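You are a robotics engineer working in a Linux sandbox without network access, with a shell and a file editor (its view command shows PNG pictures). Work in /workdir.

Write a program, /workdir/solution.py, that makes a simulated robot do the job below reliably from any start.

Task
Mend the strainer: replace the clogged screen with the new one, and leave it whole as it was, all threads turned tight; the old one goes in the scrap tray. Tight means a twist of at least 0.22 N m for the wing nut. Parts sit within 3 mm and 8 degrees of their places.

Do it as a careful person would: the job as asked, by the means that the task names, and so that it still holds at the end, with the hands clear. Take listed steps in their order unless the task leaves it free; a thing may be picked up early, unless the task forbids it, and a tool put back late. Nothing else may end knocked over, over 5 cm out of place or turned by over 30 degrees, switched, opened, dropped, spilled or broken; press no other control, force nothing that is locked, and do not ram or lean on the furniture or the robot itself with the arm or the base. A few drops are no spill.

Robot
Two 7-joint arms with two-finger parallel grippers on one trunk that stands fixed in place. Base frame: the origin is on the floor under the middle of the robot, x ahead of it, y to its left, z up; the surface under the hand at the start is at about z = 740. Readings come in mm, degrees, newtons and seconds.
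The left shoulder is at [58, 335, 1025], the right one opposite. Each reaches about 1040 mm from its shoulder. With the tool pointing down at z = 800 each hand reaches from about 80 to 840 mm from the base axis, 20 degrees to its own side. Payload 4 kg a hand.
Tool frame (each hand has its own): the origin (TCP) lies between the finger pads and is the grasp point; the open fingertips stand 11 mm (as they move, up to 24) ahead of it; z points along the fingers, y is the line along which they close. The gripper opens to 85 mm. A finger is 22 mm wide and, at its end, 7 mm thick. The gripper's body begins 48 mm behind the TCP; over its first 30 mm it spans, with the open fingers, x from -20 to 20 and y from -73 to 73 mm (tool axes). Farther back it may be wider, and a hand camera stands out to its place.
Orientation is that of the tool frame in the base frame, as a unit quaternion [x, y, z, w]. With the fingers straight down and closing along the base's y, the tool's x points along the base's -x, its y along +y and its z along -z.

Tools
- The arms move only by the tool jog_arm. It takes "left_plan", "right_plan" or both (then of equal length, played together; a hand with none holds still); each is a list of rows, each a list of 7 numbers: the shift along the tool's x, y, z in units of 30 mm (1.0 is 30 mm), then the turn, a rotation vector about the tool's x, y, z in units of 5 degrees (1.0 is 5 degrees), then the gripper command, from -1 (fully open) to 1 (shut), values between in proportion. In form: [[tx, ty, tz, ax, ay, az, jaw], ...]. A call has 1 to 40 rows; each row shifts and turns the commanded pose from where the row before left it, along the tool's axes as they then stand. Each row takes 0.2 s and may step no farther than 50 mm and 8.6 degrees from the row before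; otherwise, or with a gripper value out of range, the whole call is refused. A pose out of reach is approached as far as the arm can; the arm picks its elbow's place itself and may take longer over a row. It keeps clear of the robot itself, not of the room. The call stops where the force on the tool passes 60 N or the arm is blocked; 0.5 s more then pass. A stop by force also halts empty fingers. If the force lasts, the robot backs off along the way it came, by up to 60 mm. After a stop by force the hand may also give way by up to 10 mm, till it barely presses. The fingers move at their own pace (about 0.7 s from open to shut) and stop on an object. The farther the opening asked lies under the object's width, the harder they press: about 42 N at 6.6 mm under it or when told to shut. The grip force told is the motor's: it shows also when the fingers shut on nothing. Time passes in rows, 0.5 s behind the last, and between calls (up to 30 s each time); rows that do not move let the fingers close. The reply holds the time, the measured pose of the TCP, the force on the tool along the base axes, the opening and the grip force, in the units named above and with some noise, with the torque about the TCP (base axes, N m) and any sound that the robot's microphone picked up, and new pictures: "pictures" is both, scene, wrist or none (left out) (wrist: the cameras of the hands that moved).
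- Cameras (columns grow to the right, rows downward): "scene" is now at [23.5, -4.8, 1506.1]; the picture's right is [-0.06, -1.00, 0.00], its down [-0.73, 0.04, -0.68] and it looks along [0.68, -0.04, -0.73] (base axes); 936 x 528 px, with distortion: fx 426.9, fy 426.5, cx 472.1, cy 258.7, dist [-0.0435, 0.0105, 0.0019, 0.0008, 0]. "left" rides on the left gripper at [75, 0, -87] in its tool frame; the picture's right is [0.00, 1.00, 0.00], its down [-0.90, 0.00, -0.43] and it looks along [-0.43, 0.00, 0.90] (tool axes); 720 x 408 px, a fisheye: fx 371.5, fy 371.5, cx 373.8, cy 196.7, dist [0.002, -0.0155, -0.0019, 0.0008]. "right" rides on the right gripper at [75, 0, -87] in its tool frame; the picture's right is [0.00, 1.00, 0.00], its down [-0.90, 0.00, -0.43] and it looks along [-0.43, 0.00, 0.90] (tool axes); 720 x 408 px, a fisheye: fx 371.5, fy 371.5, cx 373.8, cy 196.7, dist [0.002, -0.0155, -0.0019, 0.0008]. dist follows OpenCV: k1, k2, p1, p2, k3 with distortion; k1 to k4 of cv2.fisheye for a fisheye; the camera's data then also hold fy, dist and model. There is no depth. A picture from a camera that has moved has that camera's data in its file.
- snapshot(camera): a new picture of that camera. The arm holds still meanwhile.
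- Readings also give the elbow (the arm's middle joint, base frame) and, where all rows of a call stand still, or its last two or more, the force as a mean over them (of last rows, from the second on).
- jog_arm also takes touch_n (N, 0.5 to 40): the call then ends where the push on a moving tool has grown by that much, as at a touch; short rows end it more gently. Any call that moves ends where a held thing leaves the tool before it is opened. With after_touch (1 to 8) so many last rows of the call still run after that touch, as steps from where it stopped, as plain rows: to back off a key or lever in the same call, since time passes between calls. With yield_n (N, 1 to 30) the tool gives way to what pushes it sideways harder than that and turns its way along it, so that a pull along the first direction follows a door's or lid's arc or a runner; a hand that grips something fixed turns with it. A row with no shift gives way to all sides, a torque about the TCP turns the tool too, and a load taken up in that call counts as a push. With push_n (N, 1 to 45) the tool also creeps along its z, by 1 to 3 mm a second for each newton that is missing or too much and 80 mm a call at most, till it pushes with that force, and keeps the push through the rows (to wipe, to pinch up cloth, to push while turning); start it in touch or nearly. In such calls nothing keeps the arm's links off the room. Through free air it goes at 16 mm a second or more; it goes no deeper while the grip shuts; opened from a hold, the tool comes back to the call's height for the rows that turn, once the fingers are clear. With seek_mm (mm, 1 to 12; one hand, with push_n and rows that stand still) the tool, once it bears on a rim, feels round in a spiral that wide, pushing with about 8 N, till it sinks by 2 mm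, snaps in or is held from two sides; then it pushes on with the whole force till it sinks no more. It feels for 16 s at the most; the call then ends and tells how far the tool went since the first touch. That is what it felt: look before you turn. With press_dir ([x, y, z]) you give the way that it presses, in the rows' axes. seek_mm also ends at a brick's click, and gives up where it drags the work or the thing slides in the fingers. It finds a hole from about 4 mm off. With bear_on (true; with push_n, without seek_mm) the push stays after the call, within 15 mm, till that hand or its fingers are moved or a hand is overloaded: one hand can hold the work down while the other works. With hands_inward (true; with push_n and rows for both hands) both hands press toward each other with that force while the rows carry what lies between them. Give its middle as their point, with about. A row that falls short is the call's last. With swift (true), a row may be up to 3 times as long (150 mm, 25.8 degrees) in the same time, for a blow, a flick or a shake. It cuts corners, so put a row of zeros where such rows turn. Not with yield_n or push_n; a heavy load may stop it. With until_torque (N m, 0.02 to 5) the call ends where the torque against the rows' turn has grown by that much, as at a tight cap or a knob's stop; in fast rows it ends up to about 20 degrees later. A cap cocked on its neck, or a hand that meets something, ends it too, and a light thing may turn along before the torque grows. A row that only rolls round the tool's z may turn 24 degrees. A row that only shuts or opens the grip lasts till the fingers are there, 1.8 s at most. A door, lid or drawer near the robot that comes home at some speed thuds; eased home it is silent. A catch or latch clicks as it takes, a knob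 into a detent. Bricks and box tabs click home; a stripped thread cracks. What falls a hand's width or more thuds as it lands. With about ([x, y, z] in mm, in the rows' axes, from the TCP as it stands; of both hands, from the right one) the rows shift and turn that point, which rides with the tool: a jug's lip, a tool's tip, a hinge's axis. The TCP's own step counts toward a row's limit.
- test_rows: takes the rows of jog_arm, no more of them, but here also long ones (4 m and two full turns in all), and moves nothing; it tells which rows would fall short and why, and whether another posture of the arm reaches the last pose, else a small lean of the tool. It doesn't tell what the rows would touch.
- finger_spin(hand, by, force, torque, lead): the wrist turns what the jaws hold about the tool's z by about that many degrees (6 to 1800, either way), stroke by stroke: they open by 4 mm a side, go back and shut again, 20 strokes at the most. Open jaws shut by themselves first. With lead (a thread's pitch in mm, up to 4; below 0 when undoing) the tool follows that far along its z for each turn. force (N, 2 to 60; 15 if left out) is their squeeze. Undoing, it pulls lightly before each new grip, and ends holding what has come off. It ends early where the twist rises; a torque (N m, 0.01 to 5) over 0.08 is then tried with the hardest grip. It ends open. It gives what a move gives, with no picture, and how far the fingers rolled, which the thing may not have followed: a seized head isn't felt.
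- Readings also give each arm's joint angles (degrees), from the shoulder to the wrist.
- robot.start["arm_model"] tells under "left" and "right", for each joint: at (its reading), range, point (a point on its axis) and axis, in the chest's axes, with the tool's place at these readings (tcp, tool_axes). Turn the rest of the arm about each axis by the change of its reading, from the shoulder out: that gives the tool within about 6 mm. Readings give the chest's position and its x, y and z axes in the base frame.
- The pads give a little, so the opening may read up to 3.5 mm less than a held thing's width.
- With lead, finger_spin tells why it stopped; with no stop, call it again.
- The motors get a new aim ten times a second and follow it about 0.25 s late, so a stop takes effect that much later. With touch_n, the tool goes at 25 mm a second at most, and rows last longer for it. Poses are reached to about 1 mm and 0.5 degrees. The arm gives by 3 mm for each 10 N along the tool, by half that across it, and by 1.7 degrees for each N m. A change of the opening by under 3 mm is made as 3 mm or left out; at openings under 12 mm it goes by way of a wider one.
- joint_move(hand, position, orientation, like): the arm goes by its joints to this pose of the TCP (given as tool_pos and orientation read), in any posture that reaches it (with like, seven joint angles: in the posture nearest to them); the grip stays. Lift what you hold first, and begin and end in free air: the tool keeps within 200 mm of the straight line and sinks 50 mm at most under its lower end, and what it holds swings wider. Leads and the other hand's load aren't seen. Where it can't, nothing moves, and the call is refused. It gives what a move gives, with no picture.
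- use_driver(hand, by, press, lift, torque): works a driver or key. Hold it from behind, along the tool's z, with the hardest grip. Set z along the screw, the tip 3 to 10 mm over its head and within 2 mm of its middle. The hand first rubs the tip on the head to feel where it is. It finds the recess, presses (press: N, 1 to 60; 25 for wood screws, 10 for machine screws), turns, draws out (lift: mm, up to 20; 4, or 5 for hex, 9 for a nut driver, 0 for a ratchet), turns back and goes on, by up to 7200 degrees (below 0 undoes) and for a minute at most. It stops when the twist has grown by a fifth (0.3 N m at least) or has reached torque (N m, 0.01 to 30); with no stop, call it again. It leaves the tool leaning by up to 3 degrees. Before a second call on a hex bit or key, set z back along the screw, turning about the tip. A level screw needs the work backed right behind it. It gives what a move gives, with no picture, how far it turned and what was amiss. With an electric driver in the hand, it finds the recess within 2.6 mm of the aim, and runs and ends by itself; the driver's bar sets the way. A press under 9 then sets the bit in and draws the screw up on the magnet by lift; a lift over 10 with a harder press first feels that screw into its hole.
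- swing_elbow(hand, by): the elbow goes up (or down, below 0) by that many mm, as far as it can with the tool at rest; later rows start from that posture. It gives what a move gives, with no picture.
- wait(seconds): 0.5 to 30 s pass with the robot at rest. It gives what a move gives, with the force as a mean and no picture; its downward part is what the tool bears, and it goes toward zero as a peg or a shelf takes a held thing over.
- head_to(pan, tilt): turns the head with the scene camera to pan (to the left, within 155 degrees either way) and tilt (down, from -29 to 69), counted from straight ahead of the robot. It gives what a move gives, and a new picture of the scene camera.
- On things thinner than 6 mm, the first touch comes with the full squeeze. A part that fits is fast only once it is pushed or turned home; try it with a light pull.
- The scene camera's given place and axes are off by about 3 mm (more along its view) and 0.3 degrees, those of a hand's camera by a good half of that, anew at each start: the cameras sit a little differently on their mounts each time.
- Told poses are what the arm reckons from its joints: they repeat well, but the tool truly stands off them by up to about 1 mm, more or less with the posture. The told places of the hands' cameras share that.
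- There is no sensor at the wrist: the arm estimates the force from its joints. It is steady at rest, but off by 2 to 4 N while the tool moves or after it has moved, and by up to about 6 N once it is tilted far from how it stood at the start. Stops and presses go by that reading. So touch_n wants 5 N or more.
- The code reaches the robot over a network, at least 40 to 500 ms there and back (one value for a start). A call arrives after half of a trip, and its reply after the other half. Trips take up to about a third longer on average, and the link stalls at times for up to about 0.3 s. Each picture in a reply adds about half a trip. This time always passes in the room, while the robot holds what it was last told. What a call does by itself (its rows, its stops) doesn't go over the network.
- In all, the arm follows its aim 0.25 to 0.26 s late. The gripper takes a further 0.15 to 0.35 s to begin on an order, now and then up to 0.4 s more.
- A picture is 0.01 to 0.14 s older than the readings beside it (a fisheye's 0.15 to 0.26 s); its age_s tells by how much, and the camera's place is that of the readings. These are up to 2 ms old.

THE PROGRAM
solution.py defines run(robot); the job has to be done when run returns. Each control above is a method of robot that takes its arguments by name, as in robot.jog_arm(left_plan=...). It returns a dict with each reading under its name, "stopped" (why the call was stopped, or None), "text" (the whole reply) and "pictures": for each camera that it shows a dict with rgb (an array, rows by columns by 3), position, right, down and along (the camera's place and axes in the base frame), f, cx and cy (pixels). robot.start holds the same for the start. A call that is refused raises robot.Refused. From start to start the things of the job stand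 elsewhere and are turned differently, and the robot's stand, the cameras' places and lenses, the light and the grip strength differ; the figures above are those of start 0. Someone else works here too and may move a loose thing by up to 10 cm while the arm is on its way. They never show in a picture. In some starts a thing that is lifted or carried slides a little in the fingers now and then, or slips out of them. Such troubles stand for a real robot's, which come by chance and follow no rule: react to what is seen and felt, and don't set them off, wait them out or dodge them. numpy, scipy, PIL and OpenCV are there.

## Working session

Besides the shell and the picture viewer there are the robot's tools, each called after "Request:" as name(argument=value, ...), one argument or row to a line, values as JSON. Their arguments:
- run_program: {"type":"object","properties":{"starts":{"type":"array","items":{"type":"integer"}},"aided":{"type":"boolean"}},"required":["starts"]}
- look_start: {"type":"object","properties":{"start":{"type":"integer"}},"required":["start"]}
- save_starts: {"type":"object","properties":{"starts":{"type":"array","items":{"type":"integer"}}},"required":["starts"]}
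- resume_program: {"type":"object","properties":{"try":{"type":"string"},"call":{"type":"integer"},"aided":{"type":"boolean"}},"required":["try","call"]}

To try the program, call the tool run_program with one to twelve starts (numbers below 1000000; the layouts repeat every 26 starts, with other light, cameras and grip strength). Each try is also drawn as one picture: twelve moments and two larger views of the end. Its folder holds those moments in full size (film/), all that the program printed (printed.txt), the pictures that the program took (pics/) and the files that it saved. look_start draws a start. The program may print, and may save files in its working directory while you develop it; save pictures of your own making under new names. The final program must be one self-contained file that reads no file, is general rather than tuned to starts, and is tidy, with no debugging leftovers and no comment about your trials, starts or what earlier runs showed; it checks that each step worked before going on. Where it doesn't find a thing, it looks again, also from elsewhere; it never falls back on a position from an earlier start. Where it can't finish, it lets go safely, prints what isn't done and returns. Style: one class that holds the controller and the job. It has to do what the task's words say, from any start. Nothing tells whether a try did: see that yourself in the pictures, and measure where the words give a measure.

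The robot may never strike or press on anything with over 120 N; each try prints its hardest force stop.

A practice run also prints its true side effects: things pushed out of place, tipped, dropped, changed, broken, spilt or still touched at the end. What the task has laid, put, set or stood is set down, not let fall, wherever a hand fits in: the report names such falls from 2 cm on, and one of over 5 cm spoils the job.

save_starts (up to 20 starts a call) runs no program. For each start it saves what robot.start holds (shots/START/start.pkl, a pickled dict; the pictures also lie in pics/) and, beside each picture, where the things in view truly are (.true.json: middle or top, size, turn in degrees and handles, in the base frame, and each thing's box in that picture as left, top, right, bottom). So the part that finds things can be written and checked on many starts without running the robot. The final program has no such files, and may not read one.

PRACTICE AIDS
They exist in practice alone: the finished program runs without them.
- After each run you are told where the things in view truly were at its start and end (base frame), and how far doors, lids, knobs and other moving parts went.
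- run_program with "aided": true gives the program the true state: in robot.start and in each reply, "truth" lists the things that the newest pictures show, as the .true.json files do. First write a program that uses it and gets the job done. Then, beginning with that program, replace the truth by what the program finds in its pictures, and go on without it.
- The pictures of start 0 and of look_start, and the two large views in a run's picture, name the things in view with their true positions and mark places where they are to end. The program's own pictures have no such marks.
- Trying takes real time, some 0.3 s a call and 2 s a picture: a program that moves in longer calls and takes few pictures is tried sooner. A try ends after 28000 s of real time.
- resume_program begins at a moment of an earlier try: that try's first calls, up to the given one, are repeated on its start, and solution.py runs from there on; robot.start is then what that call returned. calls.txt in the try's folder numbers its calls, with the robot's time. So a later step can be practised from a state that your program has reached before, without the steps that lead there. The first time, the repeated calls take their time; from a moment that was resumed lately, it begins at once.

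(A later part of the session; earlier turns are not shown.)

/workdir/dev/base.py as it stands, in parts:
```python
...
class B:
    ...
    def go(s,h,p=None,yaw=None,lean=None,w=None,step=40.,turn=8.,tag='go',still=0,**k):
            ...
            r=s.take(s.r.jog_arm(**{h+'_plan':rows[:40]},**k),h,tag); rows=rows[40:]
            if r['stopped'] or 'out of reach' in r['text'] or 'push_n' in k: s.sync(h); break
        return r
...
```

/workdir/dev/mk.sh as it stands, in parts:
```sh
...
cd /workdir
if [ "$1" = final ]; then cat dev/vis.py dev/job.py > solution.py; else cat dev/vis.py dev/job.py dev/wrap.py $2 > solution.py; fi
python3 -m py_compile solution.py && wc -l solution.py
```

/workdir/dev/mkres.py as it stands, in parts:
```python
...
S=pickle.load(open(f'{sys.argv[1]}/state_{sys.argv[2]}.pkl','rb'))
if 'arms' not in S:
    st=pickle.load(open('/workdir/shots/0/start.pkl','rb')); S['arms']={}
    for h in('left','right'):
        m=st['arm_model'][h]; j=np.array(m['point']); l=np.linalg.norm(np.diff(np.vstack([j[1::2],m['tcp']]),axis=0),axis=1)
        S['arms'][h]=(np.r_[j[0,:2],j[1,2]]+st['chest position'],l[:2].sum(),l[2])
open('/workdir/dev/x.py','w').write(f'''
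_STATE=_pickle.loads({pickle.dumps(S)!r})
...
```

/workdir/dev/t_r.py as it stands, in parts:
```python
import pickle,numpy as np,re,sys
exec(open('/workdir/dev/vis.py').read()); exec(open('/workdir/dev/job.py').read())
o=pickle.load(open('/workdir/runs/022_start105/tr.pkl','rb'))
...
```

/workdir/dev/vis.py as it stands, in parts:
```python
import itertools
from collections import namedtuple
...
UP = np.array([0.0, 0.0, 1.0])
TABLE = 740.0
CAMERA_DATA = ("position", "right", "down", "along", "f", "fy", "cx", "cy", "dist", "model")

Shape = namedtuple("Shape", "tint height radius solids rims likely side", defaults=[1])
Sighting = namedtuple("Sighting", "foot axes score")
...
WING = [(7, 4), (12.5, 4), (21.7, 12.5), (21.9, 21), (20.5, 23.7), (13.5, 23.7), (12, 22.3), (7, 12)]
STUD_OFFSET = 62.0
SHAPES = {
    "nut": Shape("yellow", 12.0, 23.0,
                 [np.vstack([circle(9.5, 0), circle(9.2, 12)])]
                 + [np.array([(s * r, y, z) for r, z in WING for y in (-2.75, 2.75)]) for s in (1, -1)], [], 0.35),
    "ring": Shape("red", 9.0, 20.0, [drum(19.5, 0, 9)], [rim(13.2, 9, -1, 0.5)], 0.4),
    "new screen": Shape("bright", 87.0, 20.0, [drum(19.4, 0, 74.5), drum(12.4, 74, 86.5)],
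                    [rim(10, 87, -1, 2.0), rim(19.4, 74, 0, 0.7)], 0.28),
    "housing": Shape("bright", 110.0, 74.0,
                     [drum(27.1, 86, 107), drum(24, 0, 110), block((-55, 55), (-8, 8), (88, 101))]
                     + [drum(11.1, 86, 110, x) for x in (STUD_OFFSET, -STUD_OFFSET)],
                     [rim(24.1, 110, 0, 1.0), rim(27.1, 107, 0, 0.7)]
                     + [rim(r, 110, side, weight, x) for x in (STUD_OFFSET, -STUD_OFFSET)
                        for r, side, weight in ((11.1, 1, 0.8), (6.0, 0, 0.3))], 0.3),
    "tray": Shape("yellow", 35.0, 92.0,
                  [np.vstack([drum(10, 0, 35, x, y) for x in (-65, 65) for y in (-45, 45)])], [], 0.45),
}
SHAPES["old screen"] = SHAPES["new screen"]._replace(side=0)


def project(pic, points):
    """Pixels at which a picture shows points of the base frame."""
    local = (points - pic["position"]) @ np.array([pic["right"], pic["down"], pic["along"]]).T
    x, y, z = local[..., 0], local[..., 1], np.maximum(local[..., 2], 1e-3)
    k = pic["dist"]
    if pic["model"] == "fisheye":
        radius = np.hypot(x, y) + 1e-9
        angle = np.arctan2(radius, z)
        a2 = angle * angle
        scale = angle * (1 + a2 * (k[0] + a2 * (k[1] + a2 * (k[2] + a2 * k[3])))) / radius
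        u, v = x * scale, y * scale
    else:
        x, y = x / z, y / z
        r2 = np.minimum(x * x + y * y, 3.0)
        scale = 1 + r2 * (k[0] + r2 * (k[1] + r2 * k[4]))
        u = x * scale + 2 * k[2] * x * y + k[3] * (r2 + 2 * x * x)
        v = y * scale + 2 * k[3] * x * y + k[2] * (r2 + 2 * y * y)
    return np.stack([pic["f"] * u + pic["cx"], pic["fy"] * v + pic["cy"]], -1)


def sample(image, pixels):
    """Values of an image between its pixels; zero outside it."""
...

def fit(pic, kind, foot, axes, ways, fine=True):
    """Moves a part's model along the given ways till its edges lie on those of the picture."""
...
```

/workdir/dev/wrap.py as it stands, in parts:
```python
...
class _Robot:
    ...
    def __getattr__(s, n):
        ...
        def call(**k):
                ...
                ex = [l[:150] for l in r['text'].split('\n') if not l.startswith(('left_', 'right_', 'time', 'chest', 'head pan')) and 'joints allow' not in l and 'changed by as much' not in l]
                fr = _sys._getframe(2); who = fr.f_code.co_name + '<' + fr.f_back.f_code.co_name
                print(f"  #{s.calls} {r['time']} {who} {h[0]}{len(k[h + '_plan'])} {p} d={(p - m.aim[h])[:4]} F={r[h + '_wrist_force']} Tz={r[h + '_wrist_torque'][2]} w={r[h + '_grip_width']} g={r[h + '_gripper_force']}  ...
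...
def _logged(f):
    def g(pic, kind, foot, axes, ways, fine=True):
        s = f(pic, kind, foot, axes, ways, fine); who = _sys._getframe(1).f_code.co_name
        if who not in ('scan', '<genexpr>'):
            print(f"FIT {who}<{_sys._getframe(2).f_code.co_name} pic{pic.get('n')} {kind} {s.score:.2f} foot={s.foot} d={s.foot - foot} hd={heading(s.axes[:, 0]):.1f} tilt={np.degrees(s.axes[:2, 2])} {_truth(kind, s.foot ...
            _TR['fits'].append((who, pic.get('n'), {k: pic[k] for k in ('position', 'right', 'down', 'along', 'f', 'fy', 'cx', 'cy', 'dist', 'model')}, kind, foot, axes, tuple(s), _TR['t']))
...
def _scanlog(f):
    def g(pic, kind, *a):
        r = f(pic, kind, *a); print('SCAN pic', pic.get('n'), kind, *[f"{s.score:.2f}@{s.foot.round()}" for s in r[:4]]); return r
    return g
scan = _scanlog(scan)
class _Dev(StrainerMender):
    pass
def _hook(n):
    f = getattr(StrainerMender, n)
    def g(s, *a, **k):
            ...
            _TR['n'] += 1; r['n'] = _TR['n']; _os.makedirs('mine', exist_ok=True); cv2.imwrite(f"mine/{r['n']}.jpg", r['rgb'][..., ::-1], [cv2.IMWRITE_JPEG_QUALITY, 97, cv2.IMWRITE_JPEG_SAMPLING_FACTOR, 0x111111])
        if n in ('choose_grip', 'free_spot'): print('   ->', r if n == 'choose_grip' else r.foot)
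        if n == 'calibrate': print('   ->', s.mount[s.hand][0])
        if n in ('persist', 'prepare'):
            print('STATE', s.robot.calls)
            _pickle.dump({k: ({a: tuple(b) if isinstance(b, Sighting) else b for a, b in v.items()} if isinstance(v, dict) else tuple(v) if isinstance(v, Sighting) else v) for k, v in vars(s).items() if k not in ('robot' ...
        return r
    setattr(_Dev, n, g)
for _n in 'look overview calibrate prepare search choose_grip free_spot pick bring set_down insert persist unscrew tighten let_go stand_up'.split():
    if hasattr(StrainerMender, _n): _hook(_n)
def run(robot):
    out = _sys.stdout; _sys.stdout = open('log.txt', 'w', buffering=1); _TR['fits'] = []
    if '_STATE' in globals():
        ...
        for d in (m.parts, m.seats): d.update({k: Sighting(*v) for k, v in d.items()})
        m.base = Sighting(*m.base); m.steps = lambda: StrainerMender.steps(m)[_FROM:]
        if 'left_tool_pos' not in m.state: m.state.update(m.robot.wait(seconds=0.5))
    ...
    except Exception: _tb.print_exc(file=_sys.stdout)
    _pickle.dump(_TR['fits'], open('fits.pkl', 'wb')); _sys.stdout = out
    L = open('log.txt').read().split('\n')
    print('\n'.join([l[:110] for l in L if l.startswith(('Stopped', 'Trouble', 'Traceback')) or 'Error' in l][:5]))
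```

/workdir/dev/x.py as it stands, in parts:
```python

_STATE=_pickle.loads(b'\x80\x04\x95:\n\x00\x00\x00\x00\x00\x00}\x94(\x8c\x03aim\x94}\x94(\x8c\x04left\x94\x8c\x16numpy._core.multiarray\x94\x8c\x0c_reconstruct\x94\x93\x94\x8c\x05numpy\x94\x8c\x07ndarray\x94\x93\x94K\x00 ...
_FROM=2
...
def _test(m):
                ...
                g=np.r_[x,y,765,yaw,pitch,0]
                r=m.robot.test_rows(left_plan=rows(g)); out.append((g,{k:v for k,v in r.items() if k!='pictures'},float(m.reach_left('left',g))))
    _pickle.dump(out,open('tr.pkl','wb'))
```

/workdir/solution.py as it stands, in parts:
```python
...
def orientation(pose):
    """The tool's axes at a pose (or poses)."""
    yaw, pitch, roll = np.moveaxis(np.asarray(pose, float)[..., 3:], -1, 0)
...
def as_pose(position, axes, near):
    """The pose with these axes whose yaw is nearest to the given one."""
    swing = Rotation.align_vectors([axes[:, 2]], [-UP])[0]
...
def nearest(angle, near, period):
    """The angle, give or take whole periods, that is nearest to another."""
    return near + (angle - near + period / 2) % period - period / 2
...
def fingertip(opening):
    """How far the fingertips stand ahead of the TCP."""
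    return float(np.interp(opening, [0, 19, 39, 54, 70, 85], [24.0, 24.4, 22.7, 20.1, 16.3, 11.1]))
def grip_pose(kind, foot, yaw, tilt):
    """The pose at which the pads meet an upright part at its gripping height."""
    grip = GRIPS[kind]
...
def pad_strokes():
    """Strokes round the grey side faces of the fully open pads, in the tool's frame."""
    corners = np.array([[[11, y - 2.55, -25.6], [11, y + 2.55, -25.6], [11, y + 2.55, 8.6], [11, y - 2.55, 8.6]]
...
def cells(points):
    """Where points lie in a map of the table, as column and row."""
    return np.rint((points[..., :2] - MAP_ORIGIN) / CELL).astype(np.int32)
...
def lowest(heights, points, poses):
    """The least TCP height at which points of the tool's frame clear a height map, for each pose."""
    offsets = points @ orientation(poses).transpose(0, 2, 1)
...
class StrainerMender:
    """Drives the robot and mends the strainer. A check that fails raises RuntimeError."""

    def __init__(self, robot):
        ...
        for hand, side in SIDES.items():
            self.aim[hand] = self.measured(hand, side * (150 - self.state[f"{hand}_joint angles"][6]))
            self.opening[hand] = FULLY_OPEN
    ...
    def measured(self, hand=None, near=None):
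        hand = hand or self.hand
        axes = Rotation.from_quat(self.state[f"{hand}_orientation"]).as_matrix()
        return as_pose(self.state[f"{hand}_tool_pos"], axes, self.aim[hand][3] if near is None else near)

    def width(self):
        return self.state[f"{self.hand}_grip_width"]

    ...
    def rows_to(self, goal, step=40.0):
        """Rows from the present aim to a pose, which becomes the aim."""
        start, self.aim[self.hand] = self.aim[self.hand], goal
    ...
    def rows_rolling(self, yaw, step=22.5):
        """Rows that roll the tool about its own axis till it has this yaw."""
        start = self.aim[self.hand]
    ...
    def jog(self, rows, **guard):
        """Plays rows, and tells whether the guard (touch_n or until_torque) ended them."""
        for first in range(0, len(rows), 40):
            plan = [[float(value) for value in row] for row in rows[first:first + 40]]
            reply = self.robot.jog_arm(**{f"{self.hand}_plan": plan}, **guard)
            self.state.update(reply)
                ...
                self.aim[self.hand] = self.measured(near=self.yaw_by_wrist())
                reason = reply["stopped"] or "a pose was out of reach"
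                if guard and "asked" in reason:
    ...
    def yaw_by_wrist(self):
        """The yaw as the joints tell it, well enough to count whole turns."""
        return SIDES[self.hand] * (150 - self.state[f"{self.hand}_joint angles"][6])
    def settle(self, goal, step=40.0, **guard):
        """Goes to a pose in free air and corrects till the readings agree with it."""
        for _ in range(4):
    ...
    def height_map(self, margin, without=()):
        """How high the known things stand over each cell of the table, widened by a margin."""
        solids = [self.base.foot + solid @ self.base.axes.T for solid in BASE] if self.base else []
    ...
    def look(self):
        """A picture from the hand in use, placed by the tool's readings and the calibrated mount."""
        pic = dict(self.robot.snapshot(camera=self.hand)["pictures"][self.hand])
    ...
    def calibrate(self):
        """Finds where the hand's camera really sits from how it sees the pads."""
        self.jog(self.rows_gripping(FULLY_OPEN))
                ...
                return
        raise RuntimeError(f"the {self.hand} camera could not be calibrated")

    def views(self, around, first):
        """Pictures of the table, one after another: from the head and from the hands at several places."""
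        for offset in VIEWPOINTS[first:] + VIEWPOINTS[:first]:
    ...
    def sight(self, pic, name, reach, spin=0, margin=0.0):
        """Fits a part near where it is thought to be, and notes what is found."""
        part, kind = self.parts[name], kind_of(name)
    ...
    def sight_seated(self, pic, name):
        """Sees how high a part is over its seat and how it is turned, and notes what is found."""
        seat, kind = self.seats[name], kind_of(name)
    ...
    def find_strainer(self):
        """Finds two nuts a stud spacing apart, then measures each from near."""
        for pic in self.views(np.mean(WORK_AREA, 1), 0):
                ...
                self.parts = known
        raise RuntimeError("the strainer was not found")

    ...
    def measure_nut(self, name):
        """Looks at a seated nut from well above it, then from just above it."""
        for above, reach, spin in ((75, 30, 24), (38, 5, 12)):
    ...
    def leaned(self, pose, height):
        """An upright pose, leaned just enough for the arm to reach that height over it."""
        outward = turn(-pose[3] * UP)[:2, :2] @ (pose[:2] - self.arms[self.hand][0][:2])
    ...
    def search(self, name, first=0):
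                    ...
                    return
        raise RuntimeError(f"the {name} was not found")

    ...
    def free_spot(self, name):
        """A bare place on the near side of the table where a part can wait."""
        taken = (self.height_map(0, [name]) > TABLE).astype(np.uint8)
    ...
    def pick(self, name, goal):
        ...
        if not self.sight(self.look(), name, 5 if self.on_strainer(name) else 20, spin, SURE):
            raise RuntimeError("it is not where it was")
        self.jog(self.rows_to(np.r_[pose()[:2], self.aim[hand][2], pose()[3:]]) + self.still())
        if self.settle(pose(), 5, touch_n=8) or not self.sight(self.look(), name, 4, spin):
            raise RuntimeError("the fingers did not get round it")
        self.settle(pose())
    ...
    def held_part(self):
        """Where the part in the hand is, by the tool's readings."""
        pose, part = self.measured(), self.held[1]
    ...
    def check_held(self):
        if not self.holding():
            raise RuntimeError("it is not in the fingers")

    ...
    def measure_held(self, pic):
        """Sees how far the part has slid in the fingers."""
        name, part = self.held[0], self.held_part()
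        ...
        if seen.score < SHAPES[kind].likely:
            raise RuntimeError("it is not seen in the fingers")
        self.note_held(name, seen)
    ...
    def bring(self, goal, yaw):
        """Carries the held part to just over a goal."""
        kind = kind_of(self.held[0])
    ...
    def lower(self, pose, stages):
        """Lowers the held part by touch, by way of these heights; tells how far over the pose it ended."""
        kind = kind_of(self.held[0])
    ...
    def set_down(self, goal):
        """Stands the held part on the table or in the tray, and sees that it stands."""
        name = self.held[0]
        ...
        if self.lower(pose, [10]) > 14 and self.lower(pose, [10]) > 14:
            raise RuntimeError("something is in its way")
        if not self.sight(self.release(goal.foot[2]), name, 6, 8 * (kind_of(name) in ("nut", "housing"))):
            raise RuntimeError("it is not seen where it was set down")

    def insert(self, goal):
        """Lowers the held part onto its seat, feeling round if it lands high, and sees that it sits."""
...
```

```bash
cd /workdir; cp dev/job.py dev/job_v2.py; cp dev/vis.py dev/vis_v2.py; python3 - <<'E'
s=open('dev/vis.py').read()
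def rep(a,b):
    global s
    assert s.count(a)==1,(s.count(a),a)
    s=s.replace(a,b)
rep('''Shape = namedtuple("Shape", "tint height radius solids rims likely side", defaults=[1])''',
'''Shape = namedtuple("Shape", "tint side height radius round tilts likely solids rims")''')
a=s.index('SHAPES = {'); b=s.index('def project')
s=s[:a]+'''SHAPES = {
    "nut": Shape(
        tint="yellow", side=1, height=12.0, radius=23.0, round=False, tilts=(0, 90, 118, 180), likely=0.35,
        solids=[np.vstack([circle(9.5, 0), circle(9.2, 12)])]
        + [np.array([(way * r, y, z) for r, z in WING for y in (-2.75, 2.75)]) for way in (1, -1)],
        rims=[]),
    "ring": Shape(
        tint="red", side=1, height=9.0, radius=20.0, round=True, tilts=(0, 90), likely=0.4,
        solids=[drum(19.5, 0, 9)],
        rims=[rim(13.2, 9, -1, 0.5)]),
    "new screen": Shape(
        tint="bright", side=1, height=87.0, radius=20.0, round=True, tilts=(0, 90, 180), likely=0.28,
        solids=[drum(19.4, 0, 74.5), drum(12.4, 74, 86.5)],
        rims=[rim(10, 87, -1, 2.0), rim(19.4, 74, 0, 0.7)]),
    "housing": Shape(
        tint="bright", side=1, height=110.0, radius=74.0, round=False, tilts=(0, 90, 180), likely=0.3,
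        solids=[drum(27.1, 86, 107), drum(24, 0, 110), block((-55, 55), (-8, 8), (88, 101))]
        + [drum(11.1, 86, 110, x) for x in STUDS],
        rims=[rim(24.1, 110, 0, 1.0), rim(27.1, 107, 0, 0.7)]
        + [rim(11.1, 110, 1, 0.8, x) for x in STUDS] + [rim(6.0, 110, 0, 0.3, x) for x in STUDS]),
    "tray": Shape(
        tint="yellow", side=1, height=35.0, radius=92.0, round=False, tilts=(0,), likely=0.45,
        solids=[np.vstack([drum(10, 0, 35, x, y) for x in (-65, 65) for y in (-45, 45)])],
        rims=[]),
}
SHAPES["old screen"] = SHAPES["new screen"]._replace(side=0)


def tilt_of(part):
    """How far a part leans from upright, in degrees."""
    return float(np.degrees(np.arccos(np.clip(part.axes[2, 2], -1, 1))))


def middle_of(kind, part):
    return part.foot + part.axes[:, 2] * SHAPES[kind].height / 2


def solids_of(kind, part):
    return [part.foot + solid @ part.axes.T for solid in SHAPES[kind].solids]


def resting(kind, axes, x=0.0, y=0.0):
    """A part with these axes that rests on the table, with its middle over a point."""
    part = Sighting(np.zeros(3), axes, 1.0)
    low = np.vstack(solids_of(kind, part))[:, 2].min()
    return part._replace(foot=np.r_[(x, y) - middle_of(kind, part)[:2], TABLE - low])


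def rests_of(kind, tilts):
    """The ways in which a part can rest on the table at these tilts."""
    shape = SHAPES[kind]
    step = 30 if shape.height < 20 else 15
    return [resting(kind, turn(yaw * UP) @ turn((tilt, 0, 0))) for tilt in tilts
            for yaw in range(0, 360 if tilt % 180 else step if shape.round else 180, step)]


'''+s[b:]
rep('STUD_OFFSET = 62.0\n','STUD_OFFSET = 62.0\nSTUDS = (STUD_OFFSET, -STUD_OFFSET)\n')
a=s.index('def fit(')
s=s[:a]+'''def fit(pic, kind, part, ways, fine=True):
    """Moves a part's model along the given ways till its edges lie on those of the picture."""
    shape = SHAPES[kind]
    steps, counts = np.array([way for way, _ in ways]), np.array([count for _, count in ways])
    pivot = shape.height / 2 * UP
    middle, axes = middle_of(kind, part), part.axes
    sight_line = pic["position"] - (middle + axes @ pivot)
    distance = np.linalg.norm(sight_line)
    rims = shape.rims if axes[:, 2] @ sight_line > 0.3 * distance else []
    coarse_blur = max(1.0, round(1.2 * np.linalg.norm(steps[0, :3]) * pic["f"] / distance) / 2)
    for blur, rounds in ((coarse_blur, 3), (1.0, 7))[:1 + fine]:
        gradient = slopes(pic, shape.tint, blur)
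        cues = [(silhouette(pic, shape.solids, middle - axes @ pivot, axes), shape.side, 1.0)] + rims

        def score(grid):
            moves = grid @ steps
            turned = (turn(moves[:, 3:]) @ axes).transpose(0, 2, 1)[:, None]
            shifted = (middle + moves[:, :3])[:, None, None]
            matches = [edge_match(pic, gradient, (strokes - pivot) @ turned + shifted, side) for strokes, side, _ in cues]
            return np.average(matches, 0, [weight for _, _, weight in cues])

        best, value = climb(score, counts, rounds)
        middle, axes = middle + (best @ steps)[:3], turn((best @ steps)[3:]) @ axes
        steps, counts = steps / 2, np.minimum(counts, 1)
    return Sighting(middle - axes @ pivot, axes, value)


def scan(pic, kind, rests, area):
    """All that looks like a part in one of these rests within an area, the likeliest first."""
    shape = SHAPES[kind]
    tile = 60.0 if kind == "tray" else 30.0
    image = cv2.GaussianBlur(tint(pic, shape.tint), (0, 0), 1.5)
    tiles = block(*[np.arange(low, high + tile / 2, tile) for low, high in area], [0])
    around = block(*[np.linspace(-0.7 * tile, 0.7 * tile, 9)] * 2, [0])
    table_level = np.median(sample(image, project(pic, block(*[np.arange(low, high, 20) for low, high in TABLE_AREA], [TABLE]))))
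    found = []
    for rest in rests:
        peaks = sample(image, project(pic, middle_of(kind, rest) + tiles[:, None] + around)).max(1)
        found += [fit(pic, kind, rest._replace(foot=rest.foot + offset), level(tile / 2, tile / 10), fine=False)
                  for offset in tiles[peaks > table_level + 15]]
    distinct = []
    for rough in sorted(found, key=lambda seen: -seen.score):
        alike = (np.linalg.norm(rough.foot - other.foot) < 15 and rough.axes[:, 2] @ other.axes[:, 2] > 0.9 for other in distinct)
        if len(distinct) < 12 and not any(alike):
            distinct.append(rough)
    refined = [fit(pic, kind, rough, level(3, 1.5) + spins(16 * shows_spin(kind, rough), 4, UP)) for rough in distinct]
    return sorted(refined, key=lambda seen: -seen.score)


def shows_spin(kind, part):
    """Whether a part looks different when it is turned about the vertical."""
    return not SHAPES[kind].round or abs(part.axes[2, 2]) < 0.99


def loosen(pic, kind, part):
    """Refits a part that may lean or lie on something else; keeps it as it was unless that fits much better."""
    free = part
    for _ in range(4):
        ray = middle_of(kind, free) - pic["position"]
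        ray /= np.linalg.norm(ray)
        tilt_axes = free.axes.T[:2 if SHAPES[kind].round else 3]
        free = fit(pic, kind, free, shifts(1.5, 1.5, pic["right"], pic["down"]) + shifts(8, 4, ray) + spins(5, 5, *tilt_axes))
    gap = np.vstack(solids_of(kind, free))[:, 2].min() - TABLE
    if gap < 6:
        free = free._replace(foot=free.foot - ray * gap / ray[2])
    return free if free.score > part.score + 0.1 else part


def blanked(pic, solid):
    """A picture with a solid's place in it painted grey."""
    hull = cv2.convexHull(project(pic, solid).astype(np.int32))
    camera = {key: pic[key] for key in CAMERA_DATA}
    return dict(camera, rgb=cv2.fillConvexPoly(pic["rgb"].copy(), hull, np.median(pic["rgb"], (0, 1)).tolist()))
'''
rep('TABLE = 740.0\n','TABLE = 740.0\nTABLE_AREA = ((280, 880), (-570, 570))\n')
open('dev/vis.py','w').write(s)
E
cat > dev/t_l.py <<'E'
from dv import *; import vis
from vis import *
def scene(run,k):
    p=load(sorted(glob.glob(f'/workdir/runs/{run}/pics/*scene.png'))[k])
    for q in('position','right','down','along'): p[q]=np.array(p[q])
    return p
for run,k,kind in (('021_start107',4,'housing'),('021_start105',4,'nut'),('021_start107',4,'new screen'),('021_start107',4,'ring')):
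    p=scene(run,k); t=time.time(); print(p['file'])
    r=scan(p,kind,rests_of(kind,SHAPES[kind].tilts),TABLE_AREA)
    print(kind,round(time.time()-t),[(round(s.score,2),middle_of(kind,s).round().tolist(),round(tilt_of(s)),round(heading(s.axes[:,0]))) for s in r[:8]])
E
cd dev; python3 t_l.py
```

```text
/workdir/runs/021_start107/pics/032_scene.png
housing 89 [(0.48, [645.0, 44.0, 767.0], 90, 180), (0.46, [897.0, -74.0, 795.0], 180, 167), (0.46, [746.0, 52.0, 795.0], 180, 12), (0.45, [644.0, 44.0, 767.0], 90, -3), (0.44, [894.0, -91.0, 795.0], 180, 151), (0.44, [870.0, -104.0, 767.0], 90, 175), (0.44, [863.0, -298.0, 767.0], 90, 102), (0.43, [821.0, -70.0, 795.0], 180, 4)]
/workdir/runs/021_start105/pics/032_scene.png
nut 12 [(0.67, [635.0, -213.0, 751.0], 118, 119), (0.65, [633.0, -204.0, 746.0], 0, 113), (0.63, [630.0, -204.0, 751.0], 118, 111), (0.61, [807.0, 43.0, 751.0], 118, 150), (0.6, [633.0, -215.0, 750.0], 90, 118), (0.6, [805.0, 79.0, 751.0], 118, 37), (0.59, [616.0, -158.0, 751.0], 118, 108), (0.58, [616.0, -155.0, 751.0], 118, 104)]
/workdir/runs/021_start107/pics/032_scene.png
new screen 31 [(0.69, [753.0, 175.0, 783.0], 180, 0), (0.69, [789.0, 183.0, 759.0], 90, 103), (0.67, [898.0, -64.0, 759.0], 90, 89), (0.66, [831.0, -61.0, 783.0], 180, 0), (0.64, [845.0, -459.0, 759.0], 90, 64), (0.64, [846.0, -63.0, 759.0], 90, 87), (0.62, [904.0, -306.0, 759.0], 90, 76), (0.61, [814.0, -60.0, 783.0], 180, 0)]
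/workdir/runs/021_start107/pics/032_scene.png
ring 0 []
```

```bash
cd /workdir; python3 - <<'E'
s=open('dev/vis.py').read()
a=s.index('def scan('); b=s.index('def shows_spin')
s=s[:a]+'''def table_tint(pic, name):
    """The tint of the bare table."""
    values = sample(tint(pic, name), project(pic, block(*[np.arange(low, high, 10) for low, high in TABLE_AREA], [TABLE])))
    return np.median(values[values != 0])


def bare(pic):
    """Which pixels are as dark as the bare table."""
    if "bare" not in pic:
        smooth = cv2.GaussianBlur(tint(pic, "bright"), (0, 0), 1.0)
        pic["bare"] = (smooth < 1.35 * table_tint(pic, "bright") + 8).astype(np.float32)
    return pic["bare"]


def surround(pic, kind, part):
    """The share of a part's outline that has bare table next to it."""
    pixels = project(pic, part.foot + silhouette(pic, SHAPES[kind].solids, part.foot, part.axes) @ part.axes.T)
    along = pixels[:, 1] - pixels[:, 0]
    outward = along[:, ::-1] * (-1, 1) / (np.linalg.norm(along, axis=1, keepdims=True) + 1e-9)
    return float(sample(bare(pic), pixels.mean(1) + 4 * outward).mean())


def scan(pic, kind, rests, area, loose=False):
    """All that looks like a part in one of these rests, the likeliest first. A loose part has bare table round it."""
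    shape = SHAPES[kind]
    tile = 60.0 if kind == "tray" else 30.0
    image = cv2.GaussianBlur(tint(pic, shape.tint), (0, 0), 1.5) - table_tint(pic, shape.tint)
    tiles = block(*[np.arange(low, high + tile / 2, tile) for low, high in area], [0])
    around = block(*[np.linspace(-0.7 * tile, 0.7 * tile, 9)] * 2, [0])

    def merit(seen):
        return seen.score * (surround(pic, kind, seen) if loose else 1)

    found = []
    for rest in rests:
        middles = middle_of(kind, rest) + tiles[:, None]
        promising = sample(image, project(pic, middles + around)).max(1) > 15
        if loose:
            promising &= sample(bare(pic), project(pic, middles + 3 * around)).mean(1) > 0.3
        found += [fit(pic, kind, rest._replace(foot=rest.foot + offset), level(tile / 2, tile / 10), fine=False)
                  for offset in tiles[promising]]
    distinct = []
    for rough in sorted((seen for seen in found if seen.score > 0.15), key=merit, reverse=True):
        if len(distinct) < 12 and not any(alike(rough, other) for other in distinct):
            distinct.append(rough)
    refined = [fit(pic, kind, rough, level(3, 1.5) + spins(16 * shows_spin(kind, rough), 4, UP)) for rough in distinct]
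    return sorted(refined, key=merit, reverse=True)


def alike(first, second):
    return np.linalg.norm(first.foot - second.foot) < 15 and first.axes[:, 2] @ second.axes[:, 2] > 0.9


'''+s[b:]
open('dev/vis.py','w').write(s)
E
cat > dev/t_l.py <<'E'
from dv import *; import vis
from vis import *
def scene(run,k):
    p=load(sorted(glob.glob(f'/workdir/runs/{run}/pics/*{k}'))[-1])
    for q in('position','right','down','along'): p[q]=np.array(p[q])
    return p
for run,k,kind in (('021_start107','scene.png','housing'),('021_start105','scene.png','nut'),('021_start107','scene.png','new screen'),('021_start107','left.png','housing')):
    p=scene(run,k); t=time.time(); print(p['file'],table_tint(p,'bright'))
    r=scan(p,kind,rests_of(kind,SHAPES[kind].tilts),TABLE_AREA,True)
    print(kind,round(time.time()-t),*[(round(s.score,2),round(surround(p,kind,s),2),middle_of(kind,s).round().tolist(),round(tilt_of(s)),round(heading(s.axes[:,0]))) for s in r[:6]],sep='\n  ')
E
cd dev; python3 t_l.py
```

```text
/workdir/runs/021_start107/pics/414_scene.png 37.12405
housing
  81
  (0.71, 0.98, [610.0, 293.0, 767.0], 90, 22)
  (0.71, 0.98, [610.0, 293.0, 767.0], 90, 21)
  (0.45, 0.95, [612.0, 295.0, 767.0], 90, -160)
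  (0.44, 0.94, [612.0, 296.0, 767.0], 90, -155)
  (0.44, 0.87, [628.0, 266.0, 795.0], 180, 32)
  (0.36, 1.0, [790.0, 184.0, 767.0], 90, 104)
/workdir/runs/021_start105/pics/468_scene.png 48.573303
nut
  12
  (0.73, 1.0, [353.0, 48.0, 751.0], 118, -172)
  (0.73, 1.0, [353.0, 48.0, 751.0], 118, -172)
  (0.69, 1.0, [352.0, 47.0, 750.0], 90, -171)
  (0.68, 1.0, [352.0, 48.0, 750.0], 90, -171)
  (0.67, 0.91, [635.0, -213.0, 751.0], 118, 120)
  (0.65, 0.9, [634.0, -204.0, 746.0], 0, 112)
/workdir/runs/021_start107/pics/414_scene.png 37.12405
new screen
  31
  (0.69, 1.0, [779.0, 181.0, 759.0], 90, 103)
  (0.69, 1.0, [751.0, 174.0, 783.0], 180, 0)
  (0.69, 1.0, [796.0, 185.0, 759.0], 90, 103)
  (0.62, 1.0, [759.0, 175.0, 784.0], 0, 0)
  (0.58, 1.0, [766.0, 176.0, 783.0], 180, 0)
  (0.68, 0.78, [616.0, 312.0, 759.0], 90, 18)
/workdir/runs/021_start107/pics/419_left.png 66.08008
housing
  91
  (0.7, 0.94, [611.0, 287.0, 767.0], 90, 23)
  (0.47, 0.95, [610.0, 287.0, 767.0], 90, -156)
  (0.48, 0.87, [711.0, -44.0, 795.0], 180, 123)
  (0.38, 0.94, [772.0, 391.0, 795.0], 180, 23)
  (0.36, 0.98, [752.0, 410.0, 795.0], 180, 51)
  (0.4, 0.78, [622.0, 259.0, 795.0], 180, 32)
```

```bash
cd /workdir; sed -i 's/height=87.0, radius=20.0, round=True, tilts=(0, 90, 180)/height=87.0, radius=20.0, round=True, tilts=(0, 90)/' dev/vis.py
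cat > dev/job.py <<'E'


# The hand. A pose is x, y, z of the TCP, then yaw (never wrapped), pitch and roll in degrees.

DOWN = np.diag([-1.0, 1.0, -1.0])
SIDES = {"left": 1, "right": -1}
YAW_RANGE = {"left": (-15, 315), "right": (-315, 15)}
PITCH_RANGE = (-60, 40)
WING_YAW = {"left": 90.0, "right": -270.0}
FULLY_OPEN = 85.0
HALF_FINGER = 11.0
FOLDED_ARM = 245.0
WRIST_BEND = 116.0

Grip = namedtuple("Grip", "height depth open shut width lead hover touch")
Load = namedtuple("Load", "name grip part")
Arm = namedtuple("Arm", "shoulder upper fore hand")

GRIPS = {
    "nut": Grip(height=7.0, depth=5.0, open=54, shut=0, width=18.5, lead=16, hover=24, touch=5),
    "ring": Grip(height=5.5, depth=3.7, open=56, shut=37, width=37, lead=16, hover=36, touch=5),
    "new screen": Grip(height=62.0, depth=14.0, open=60, shut=0, width=38.5, lead=22, hover=42, touch=5),
    "housing": Grip(height=98.0, depth=20.0, open=85, shut=0, width=53.5, lead=94, hover=114, touch=8),
}
GRIPS["old screen"] = GRIPS["new screen"]

# Grips on a part that has fallen or is hard to get at, each with its angles to the part's x axis.
REGRIPS = {
    "nut": [(GRIPS["nut"]._replace(height=16.8, open=62, width=43.5), (90,)),
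            (GRIPS["nut"]._replace(height=8.0, width=21.5), (-20, 0, 20))],
    "ring": [(GRIPS["ring"]._replace(height=4.5, depth=8.0), (90,))],
    "new screen": [(GRIPS["new screen"]._replace(height=55.0), (90,))],
    "housing": [(GRIPS["housing"]._replace(height=50.0, depth=14.0, width=47.5, lead=20), (90,)),
                (GRIPS["housing"], (0,))],
}
REGRIPS["old screen"] = REGRIPS["new screen"]

# The job

NUTS = ("left nut", "right nut")
SEAT_HEIGHT = {"nut": 162.0, "ring": 127.0, "new screen": 52.0, "old screen": 52.0, "housing": 52.0}
BASE = [block((-58, 58), (-44, 44), (0, 15)), block((-84, 84), (-16, 16), (0, 52)), drum(30, 0, 52), drum(12, 0, 68),
        *(drum(6, 0, 182, x) for x in STUDS)]
TRAY_FLOOR = 4.0
TRAY = [block((-75, 75), (-55, 55), (0, TRAY_FLOOR)),
        *(block((way * 72, way * 75), (-55, 55), (0, 35)) for way in (1, -1)),
        *(block((-75, 75), (way * 52, way * 55), (0, 35)) for way in (1, -1))]
THREAD_PITCH = 1.25
THREAD_LENGTH = 8.0
WING_LAG = 15.0
TIGHT_TORQUE = 0.5
CARRY_HEIGHT = TABLE + 120
WORK_AREA = ((330, 830), (-520, 520))
VIEWPOINTS = [None, (-110, 0), (-60, 170), (-60, -170), (-260, 150), (-260, -150), (-20, 60), (-20, -60)]
FOUND = 0.5
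SURE = 0.12
NUDGES = [(0, 0), (0, 0), (1.5, 0), (-1.5, 0), (0, 1.5), (0, -1.5)]
ATTEMPTS = 8
MAX_SHIFTS = 5
MAX_STROKES = 24
BARRED = 1000.0
CELL = 2.0
MAP_ORIGIN = np.array([0.0, -900.0])


def kind_of(name):
    return "nut" if name.endswith("nut") else name


def orientation(pose):
    """The tool's axes at a pose (or poses)."""
    yaw, pitch, roll = np.moveaxis(np.asarray(pose, float)[..., 3:], -1, 0)
    return turn(yaw[..., None] * UP) @ turn(np.stack([roll, -pitch, 0 * yaw], -1)) @ DOWN


def swing(source, target):
    """The least rotation that takes one direction to another."""
    return Rotation.align_vectors([target], [source])[0]


def as_pose(position, axes, near):
    """The pose with these axes whose yaw is nearest to the given one."""
    lean = swing(-UP, axes[:, 2])
    yaw = nearest(heading(-lean.inv().apply(axes[:, 0])), near, 360)
    roll, pitch, _ = turn(-yaw * UP) @ lean.as_rotvec(degrees=True)
    return np.r_[position, yaw, -pitch, roll]


def nearest(angle, near, period):
    """The angle, give or take whole periods, that is nearest to another."""
    return near + (angle - near + period / 2) % period - period / 2


def yaws_of(hand, angle, period):
    """The yaws within a hand's range that lie whole periods from an angle."""
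    low, high = YAW_RANGE[hand]
    return np.arange(nearest(angle, low + period / 2, period), high, period)


def raised(pose, by):
    return pose + np.r_[0, 0, by, 0, 0, 0]


def at_least(pose, height):
    return raised(pose, max(0.0, height - pose[2]))


def in_tool(pose, part):
    """A part's place in the tool's frame."""
    axes = orientation(pose)
    return Sighting(axes.T @ (part.foot - pose[:3]), axes.T @ part.axes, part.score)


def carrying(held, foot, angles):
    """The pose with these angles that puts a held part's foot at a point."""
    return np.r_[foot - orientation(np.r_[foot, angles]) @ held.foot, angles]


def fingertip(opening):
    """How far the fingertips stand ahead of the TCP."""
    return float(np.interp(opening, [0, 19, 39, 54, 70, 85], [24.0, 24.4, 22.7, 20.1, 16.3, 11.1]))


def grip_pose(grip, foot, yaw, tilt):
    """The pose at which the pads meet an upright part at its gripping height."""
    pose = np.r_[foot + grip.height * UP, yaw, tilt]
    pose[:3] -= (fingertip(grip.width) - grip.depth) * orientation(pose)[:, 2]
    return pose


def regrip_pose(kind, grip, part, yaw, pitch):
    """The pose at which the pads meet a part in any position; where it lies low, with their lower corners."""
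    pose = np.r_[part.foot + grip.height * part.axes[:, 2], yaw, pitch, 0]
    room = pose[2] - np.vstack(solids_of(kind, part))[:, 2].min() - 1.5
    sine, cosine = abs(np.sin(np.radians(pitch))), np.cos(np.radians(pitch))
    inside = min(HALF_FINGER, room / 2 / max(sine, 1e-3))
    depth = min(grip.depth, (room - inside * sine) / cosine)
    pose[:3] -= orientation(pose) @ (np.sign(pitch) * (HALF_FINGER - inside), 0, fingertip(grip.width) - depth)
    return pose


def hover(grip, pose):
    """The pose over a grip from which the hand looks at the part, and to which it carries it."""
    return at_least(raised(pose, grip.hover), CARRY_HEIGHT + fingertip(0) + grip.height - grip.depth)


def hand_points(opening):
    """Points on the outside of the fingers, the gripper's body, the camera and the wrist, in the tool's frame."""
    tip, half = fingertip(opening), opening / 2
    fingers = [block((-wide, 0, wide), side * (half + np.linspace(0, out, 4)), [tip - back])
               for side in (1, -1) for back, wide, out in ((0, 11, 7), (15, 11, 13), (30, 17, 24), (42, 19, 33))]
    body = [block(np.linspace(-20, 20, 5), np.linspace(-1, 1, 15) * (half + 35), [-48]), circle(34, -78), circle(48, -78)]
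    camera = block(np.linspace(45, 100, 7), np.linspace(-54, 54, 12), [-72])
    wrist = [circle(50, z, count=16) for z in range(-100, -330, -25)]
    return np.vstack(fingers + body + [camera] + wrist)


def pad_strokes():
    """Strokes round the grey side faces of the fully open pads, in the tool's frame."""
    corners = np.array([[[11, y - 2.55, -25.6], [11, y + 2.55, -25.6], [11, y + 2.55, 8.6], [11, y - 2.55, 8.6]]
                        for y in (46.82, -46.82)])
    sides = (np.roll(corners, -1, 1) - corners)[:, :, None, None]
    marks = np.linspace(0.2, 0.8, 8)[:, None, None] + np.array([-0.01, 0.01])[:, None]
    return (corners[:, :, None, None] + sides * marks).reshape(-1, 2, 3)


def cells(points):
    """Where points lie in a map of the table, as column and row."""
    return np.rint((points[..., :2] - MAP_ORIGIN) / CELL).astype(np.int32)


def map_values(table_map, points):
    where = np.clip(cells(points), 0, np.array(table_map.shape[::-1]) - 1)
    return table_map[where[..., 1], where[..., 0]]


def lowest(heights, points, poses):
    """The least TCP height at which points of the tool's frame clear a height map, for each pose."""
    offsets = points @ orientation(poses).transpose(0, 2, 1)
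    return (map_values(heights, offsets + poses[:, None, :3]) - offsets[..., 2]).max(1)


class StrainerMender:
    """Drives the robot and mends the strainer. A check that fails raises RuntimeError."""

    def __init__(self, robot):
        self.robot = robot
        self.state = dict(robot.start)
        self.aim, self.opening, self.mount, self.arms = {}, {}, {}, {}
        for hand in SIDES:
            self.aim[hand] = self.measured(hand, self.yaw_by_wrist(hand))
            self.opening[hand] = FULLY_OPEN
            pic, axes = robot.start["pictures"][hand], orientation(self.aim[hand])
            self.mount[hand] = (axes.T @ (pic["position"] - self.aim[hand][:3]),
                                np.array([pic["right"], pic["down"], pic["along"]]) @ axes)
            model = robot.start["arm_model"][hand]
            joints = np.array(model["point"])
            links = np.linalg.norm(np.diff(np.vstack([joints[1::2], model["tcp"]]), axis=0), axis=1)
            self.arms[hand] = Arm(np.r_[joints[0, :2], joints[1, 2]] + robot.start["chest position"], *links)
        self.hand = "left"
        self.held = None
        self.parts, self.seats, self.nut_hands = {}, {}, {}
        self.base = None
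        self.scene_bias = np.zeros(3)

    # Moving the hand in use

    def measured(self, hand=None, near=None):
        hand = hand or self.hand
        axes = Rotation.from_quat(self.state[f"{hand}_orientation"]).as_matrix()
        return as_pose(self.state[f"{hand}_tool_pos"], axes, self.aim[hand][3] if near is None else near)

    def yaw_by_wrist(self, hand):
        """The yaw as the joints tell it, well enough to count whole turns."""
        return SIDES[hand] * (150 - self.state[f"{hand}_joint angles"][6])

    def width(self):
        return self.state[f"{self.hand}_grip_width"]

    def jaw(self):
        return 1 - 2 * self.opening[self.hand] / FULLY_OPEN

    def still(self):
        return [[0, 0, 0, 0, 0, 0, self.jaw()]]

    def rows_to(self, goal, step=40.0):
        """Rows from the present aim to a pose, which becomes the aim."""
        start, self.aim[self.hand] = self.aim[self.hand], goal
        way = goal - start
        count = int(np.ceil(max(np.linalg.norm(way[:3]) / step, (abs(way[3]) + np.linalg.norm(way[4:])) / 8, 1)))
        axes = orientation(np.linspace(start, goal, count + 1))
        return [[*(a.T @ way[:3] / count / 30), *(Rotation.from_matrix(a.T @ b).as_rotvec(degrees=True) / 5), self.jaw()]
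                for a, b in zip(axes, axes[1:])]

    def rows_rolling(self, yaw, step=22.5):
        """Rows that roll the tool about its own axis till it has this yaw."""
        start = self.aim[self.hand]
        by = yaw - start[3]
        self.aim[self.hand] = np.r_[start[:3], yaw, turn(-by * UP)[:2, :2] @ start[4:]]
        count = int(np.ceil(abs(by) / step))
        return [[0, 0, 0, 0, 0, -by / count / 5, self.jaw()] for _ in range(count)]

    def rows_gripping(self, opening):
        self.opening[self.hand] = opening
        return self.still()

    def jog(self, rows, **guard):
        """Plays rows, and tells whether the guard (touch_n or until_torque) ended them."""
        for first in range(0, len(rows), 40):
            plan = [[float(value) for value in row] for row in rows[first:first + 40]]
            reply = self.robot.jog_arm(**{f"{self.hand}_plan": plan}, **guard)
            self.state.update(reply)
            if reply["stopped"] or "out of reach" in reply["text"]:
                self.aim[self.hand] = self.measured(near=self.yaw_by_wrist(self.hand))
                reason = reply["stopped"] or "a pose was out of reach"
                if guard and "asked" in reason:
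                    return True
                raise RuntimeError(reason)
        return False

    def settle(self, goal, step=40.0, **guard):
        """Goes to a pose in free air and corrects till the readings agree with it."""
        for _ in range(4):
            miss = self.measured() - goal
            off = np.repeat([np.hypot(*miss[:2]) > 0.6, abs(miss[2]) > 1.0, np.abs(miss[3:]).max() > 0.7], [2, 1, 3])
            if not off.any():
                break
            if np.array_equal(self.aim[self.hand], goal):
                self.aim[self.hand] = goal + 0.6 * miss * off
            if self.jog(self.rows_to(goal, step) + self.still(), **guard):
                return True
        return False

    def reach_left(self, hand, poses):
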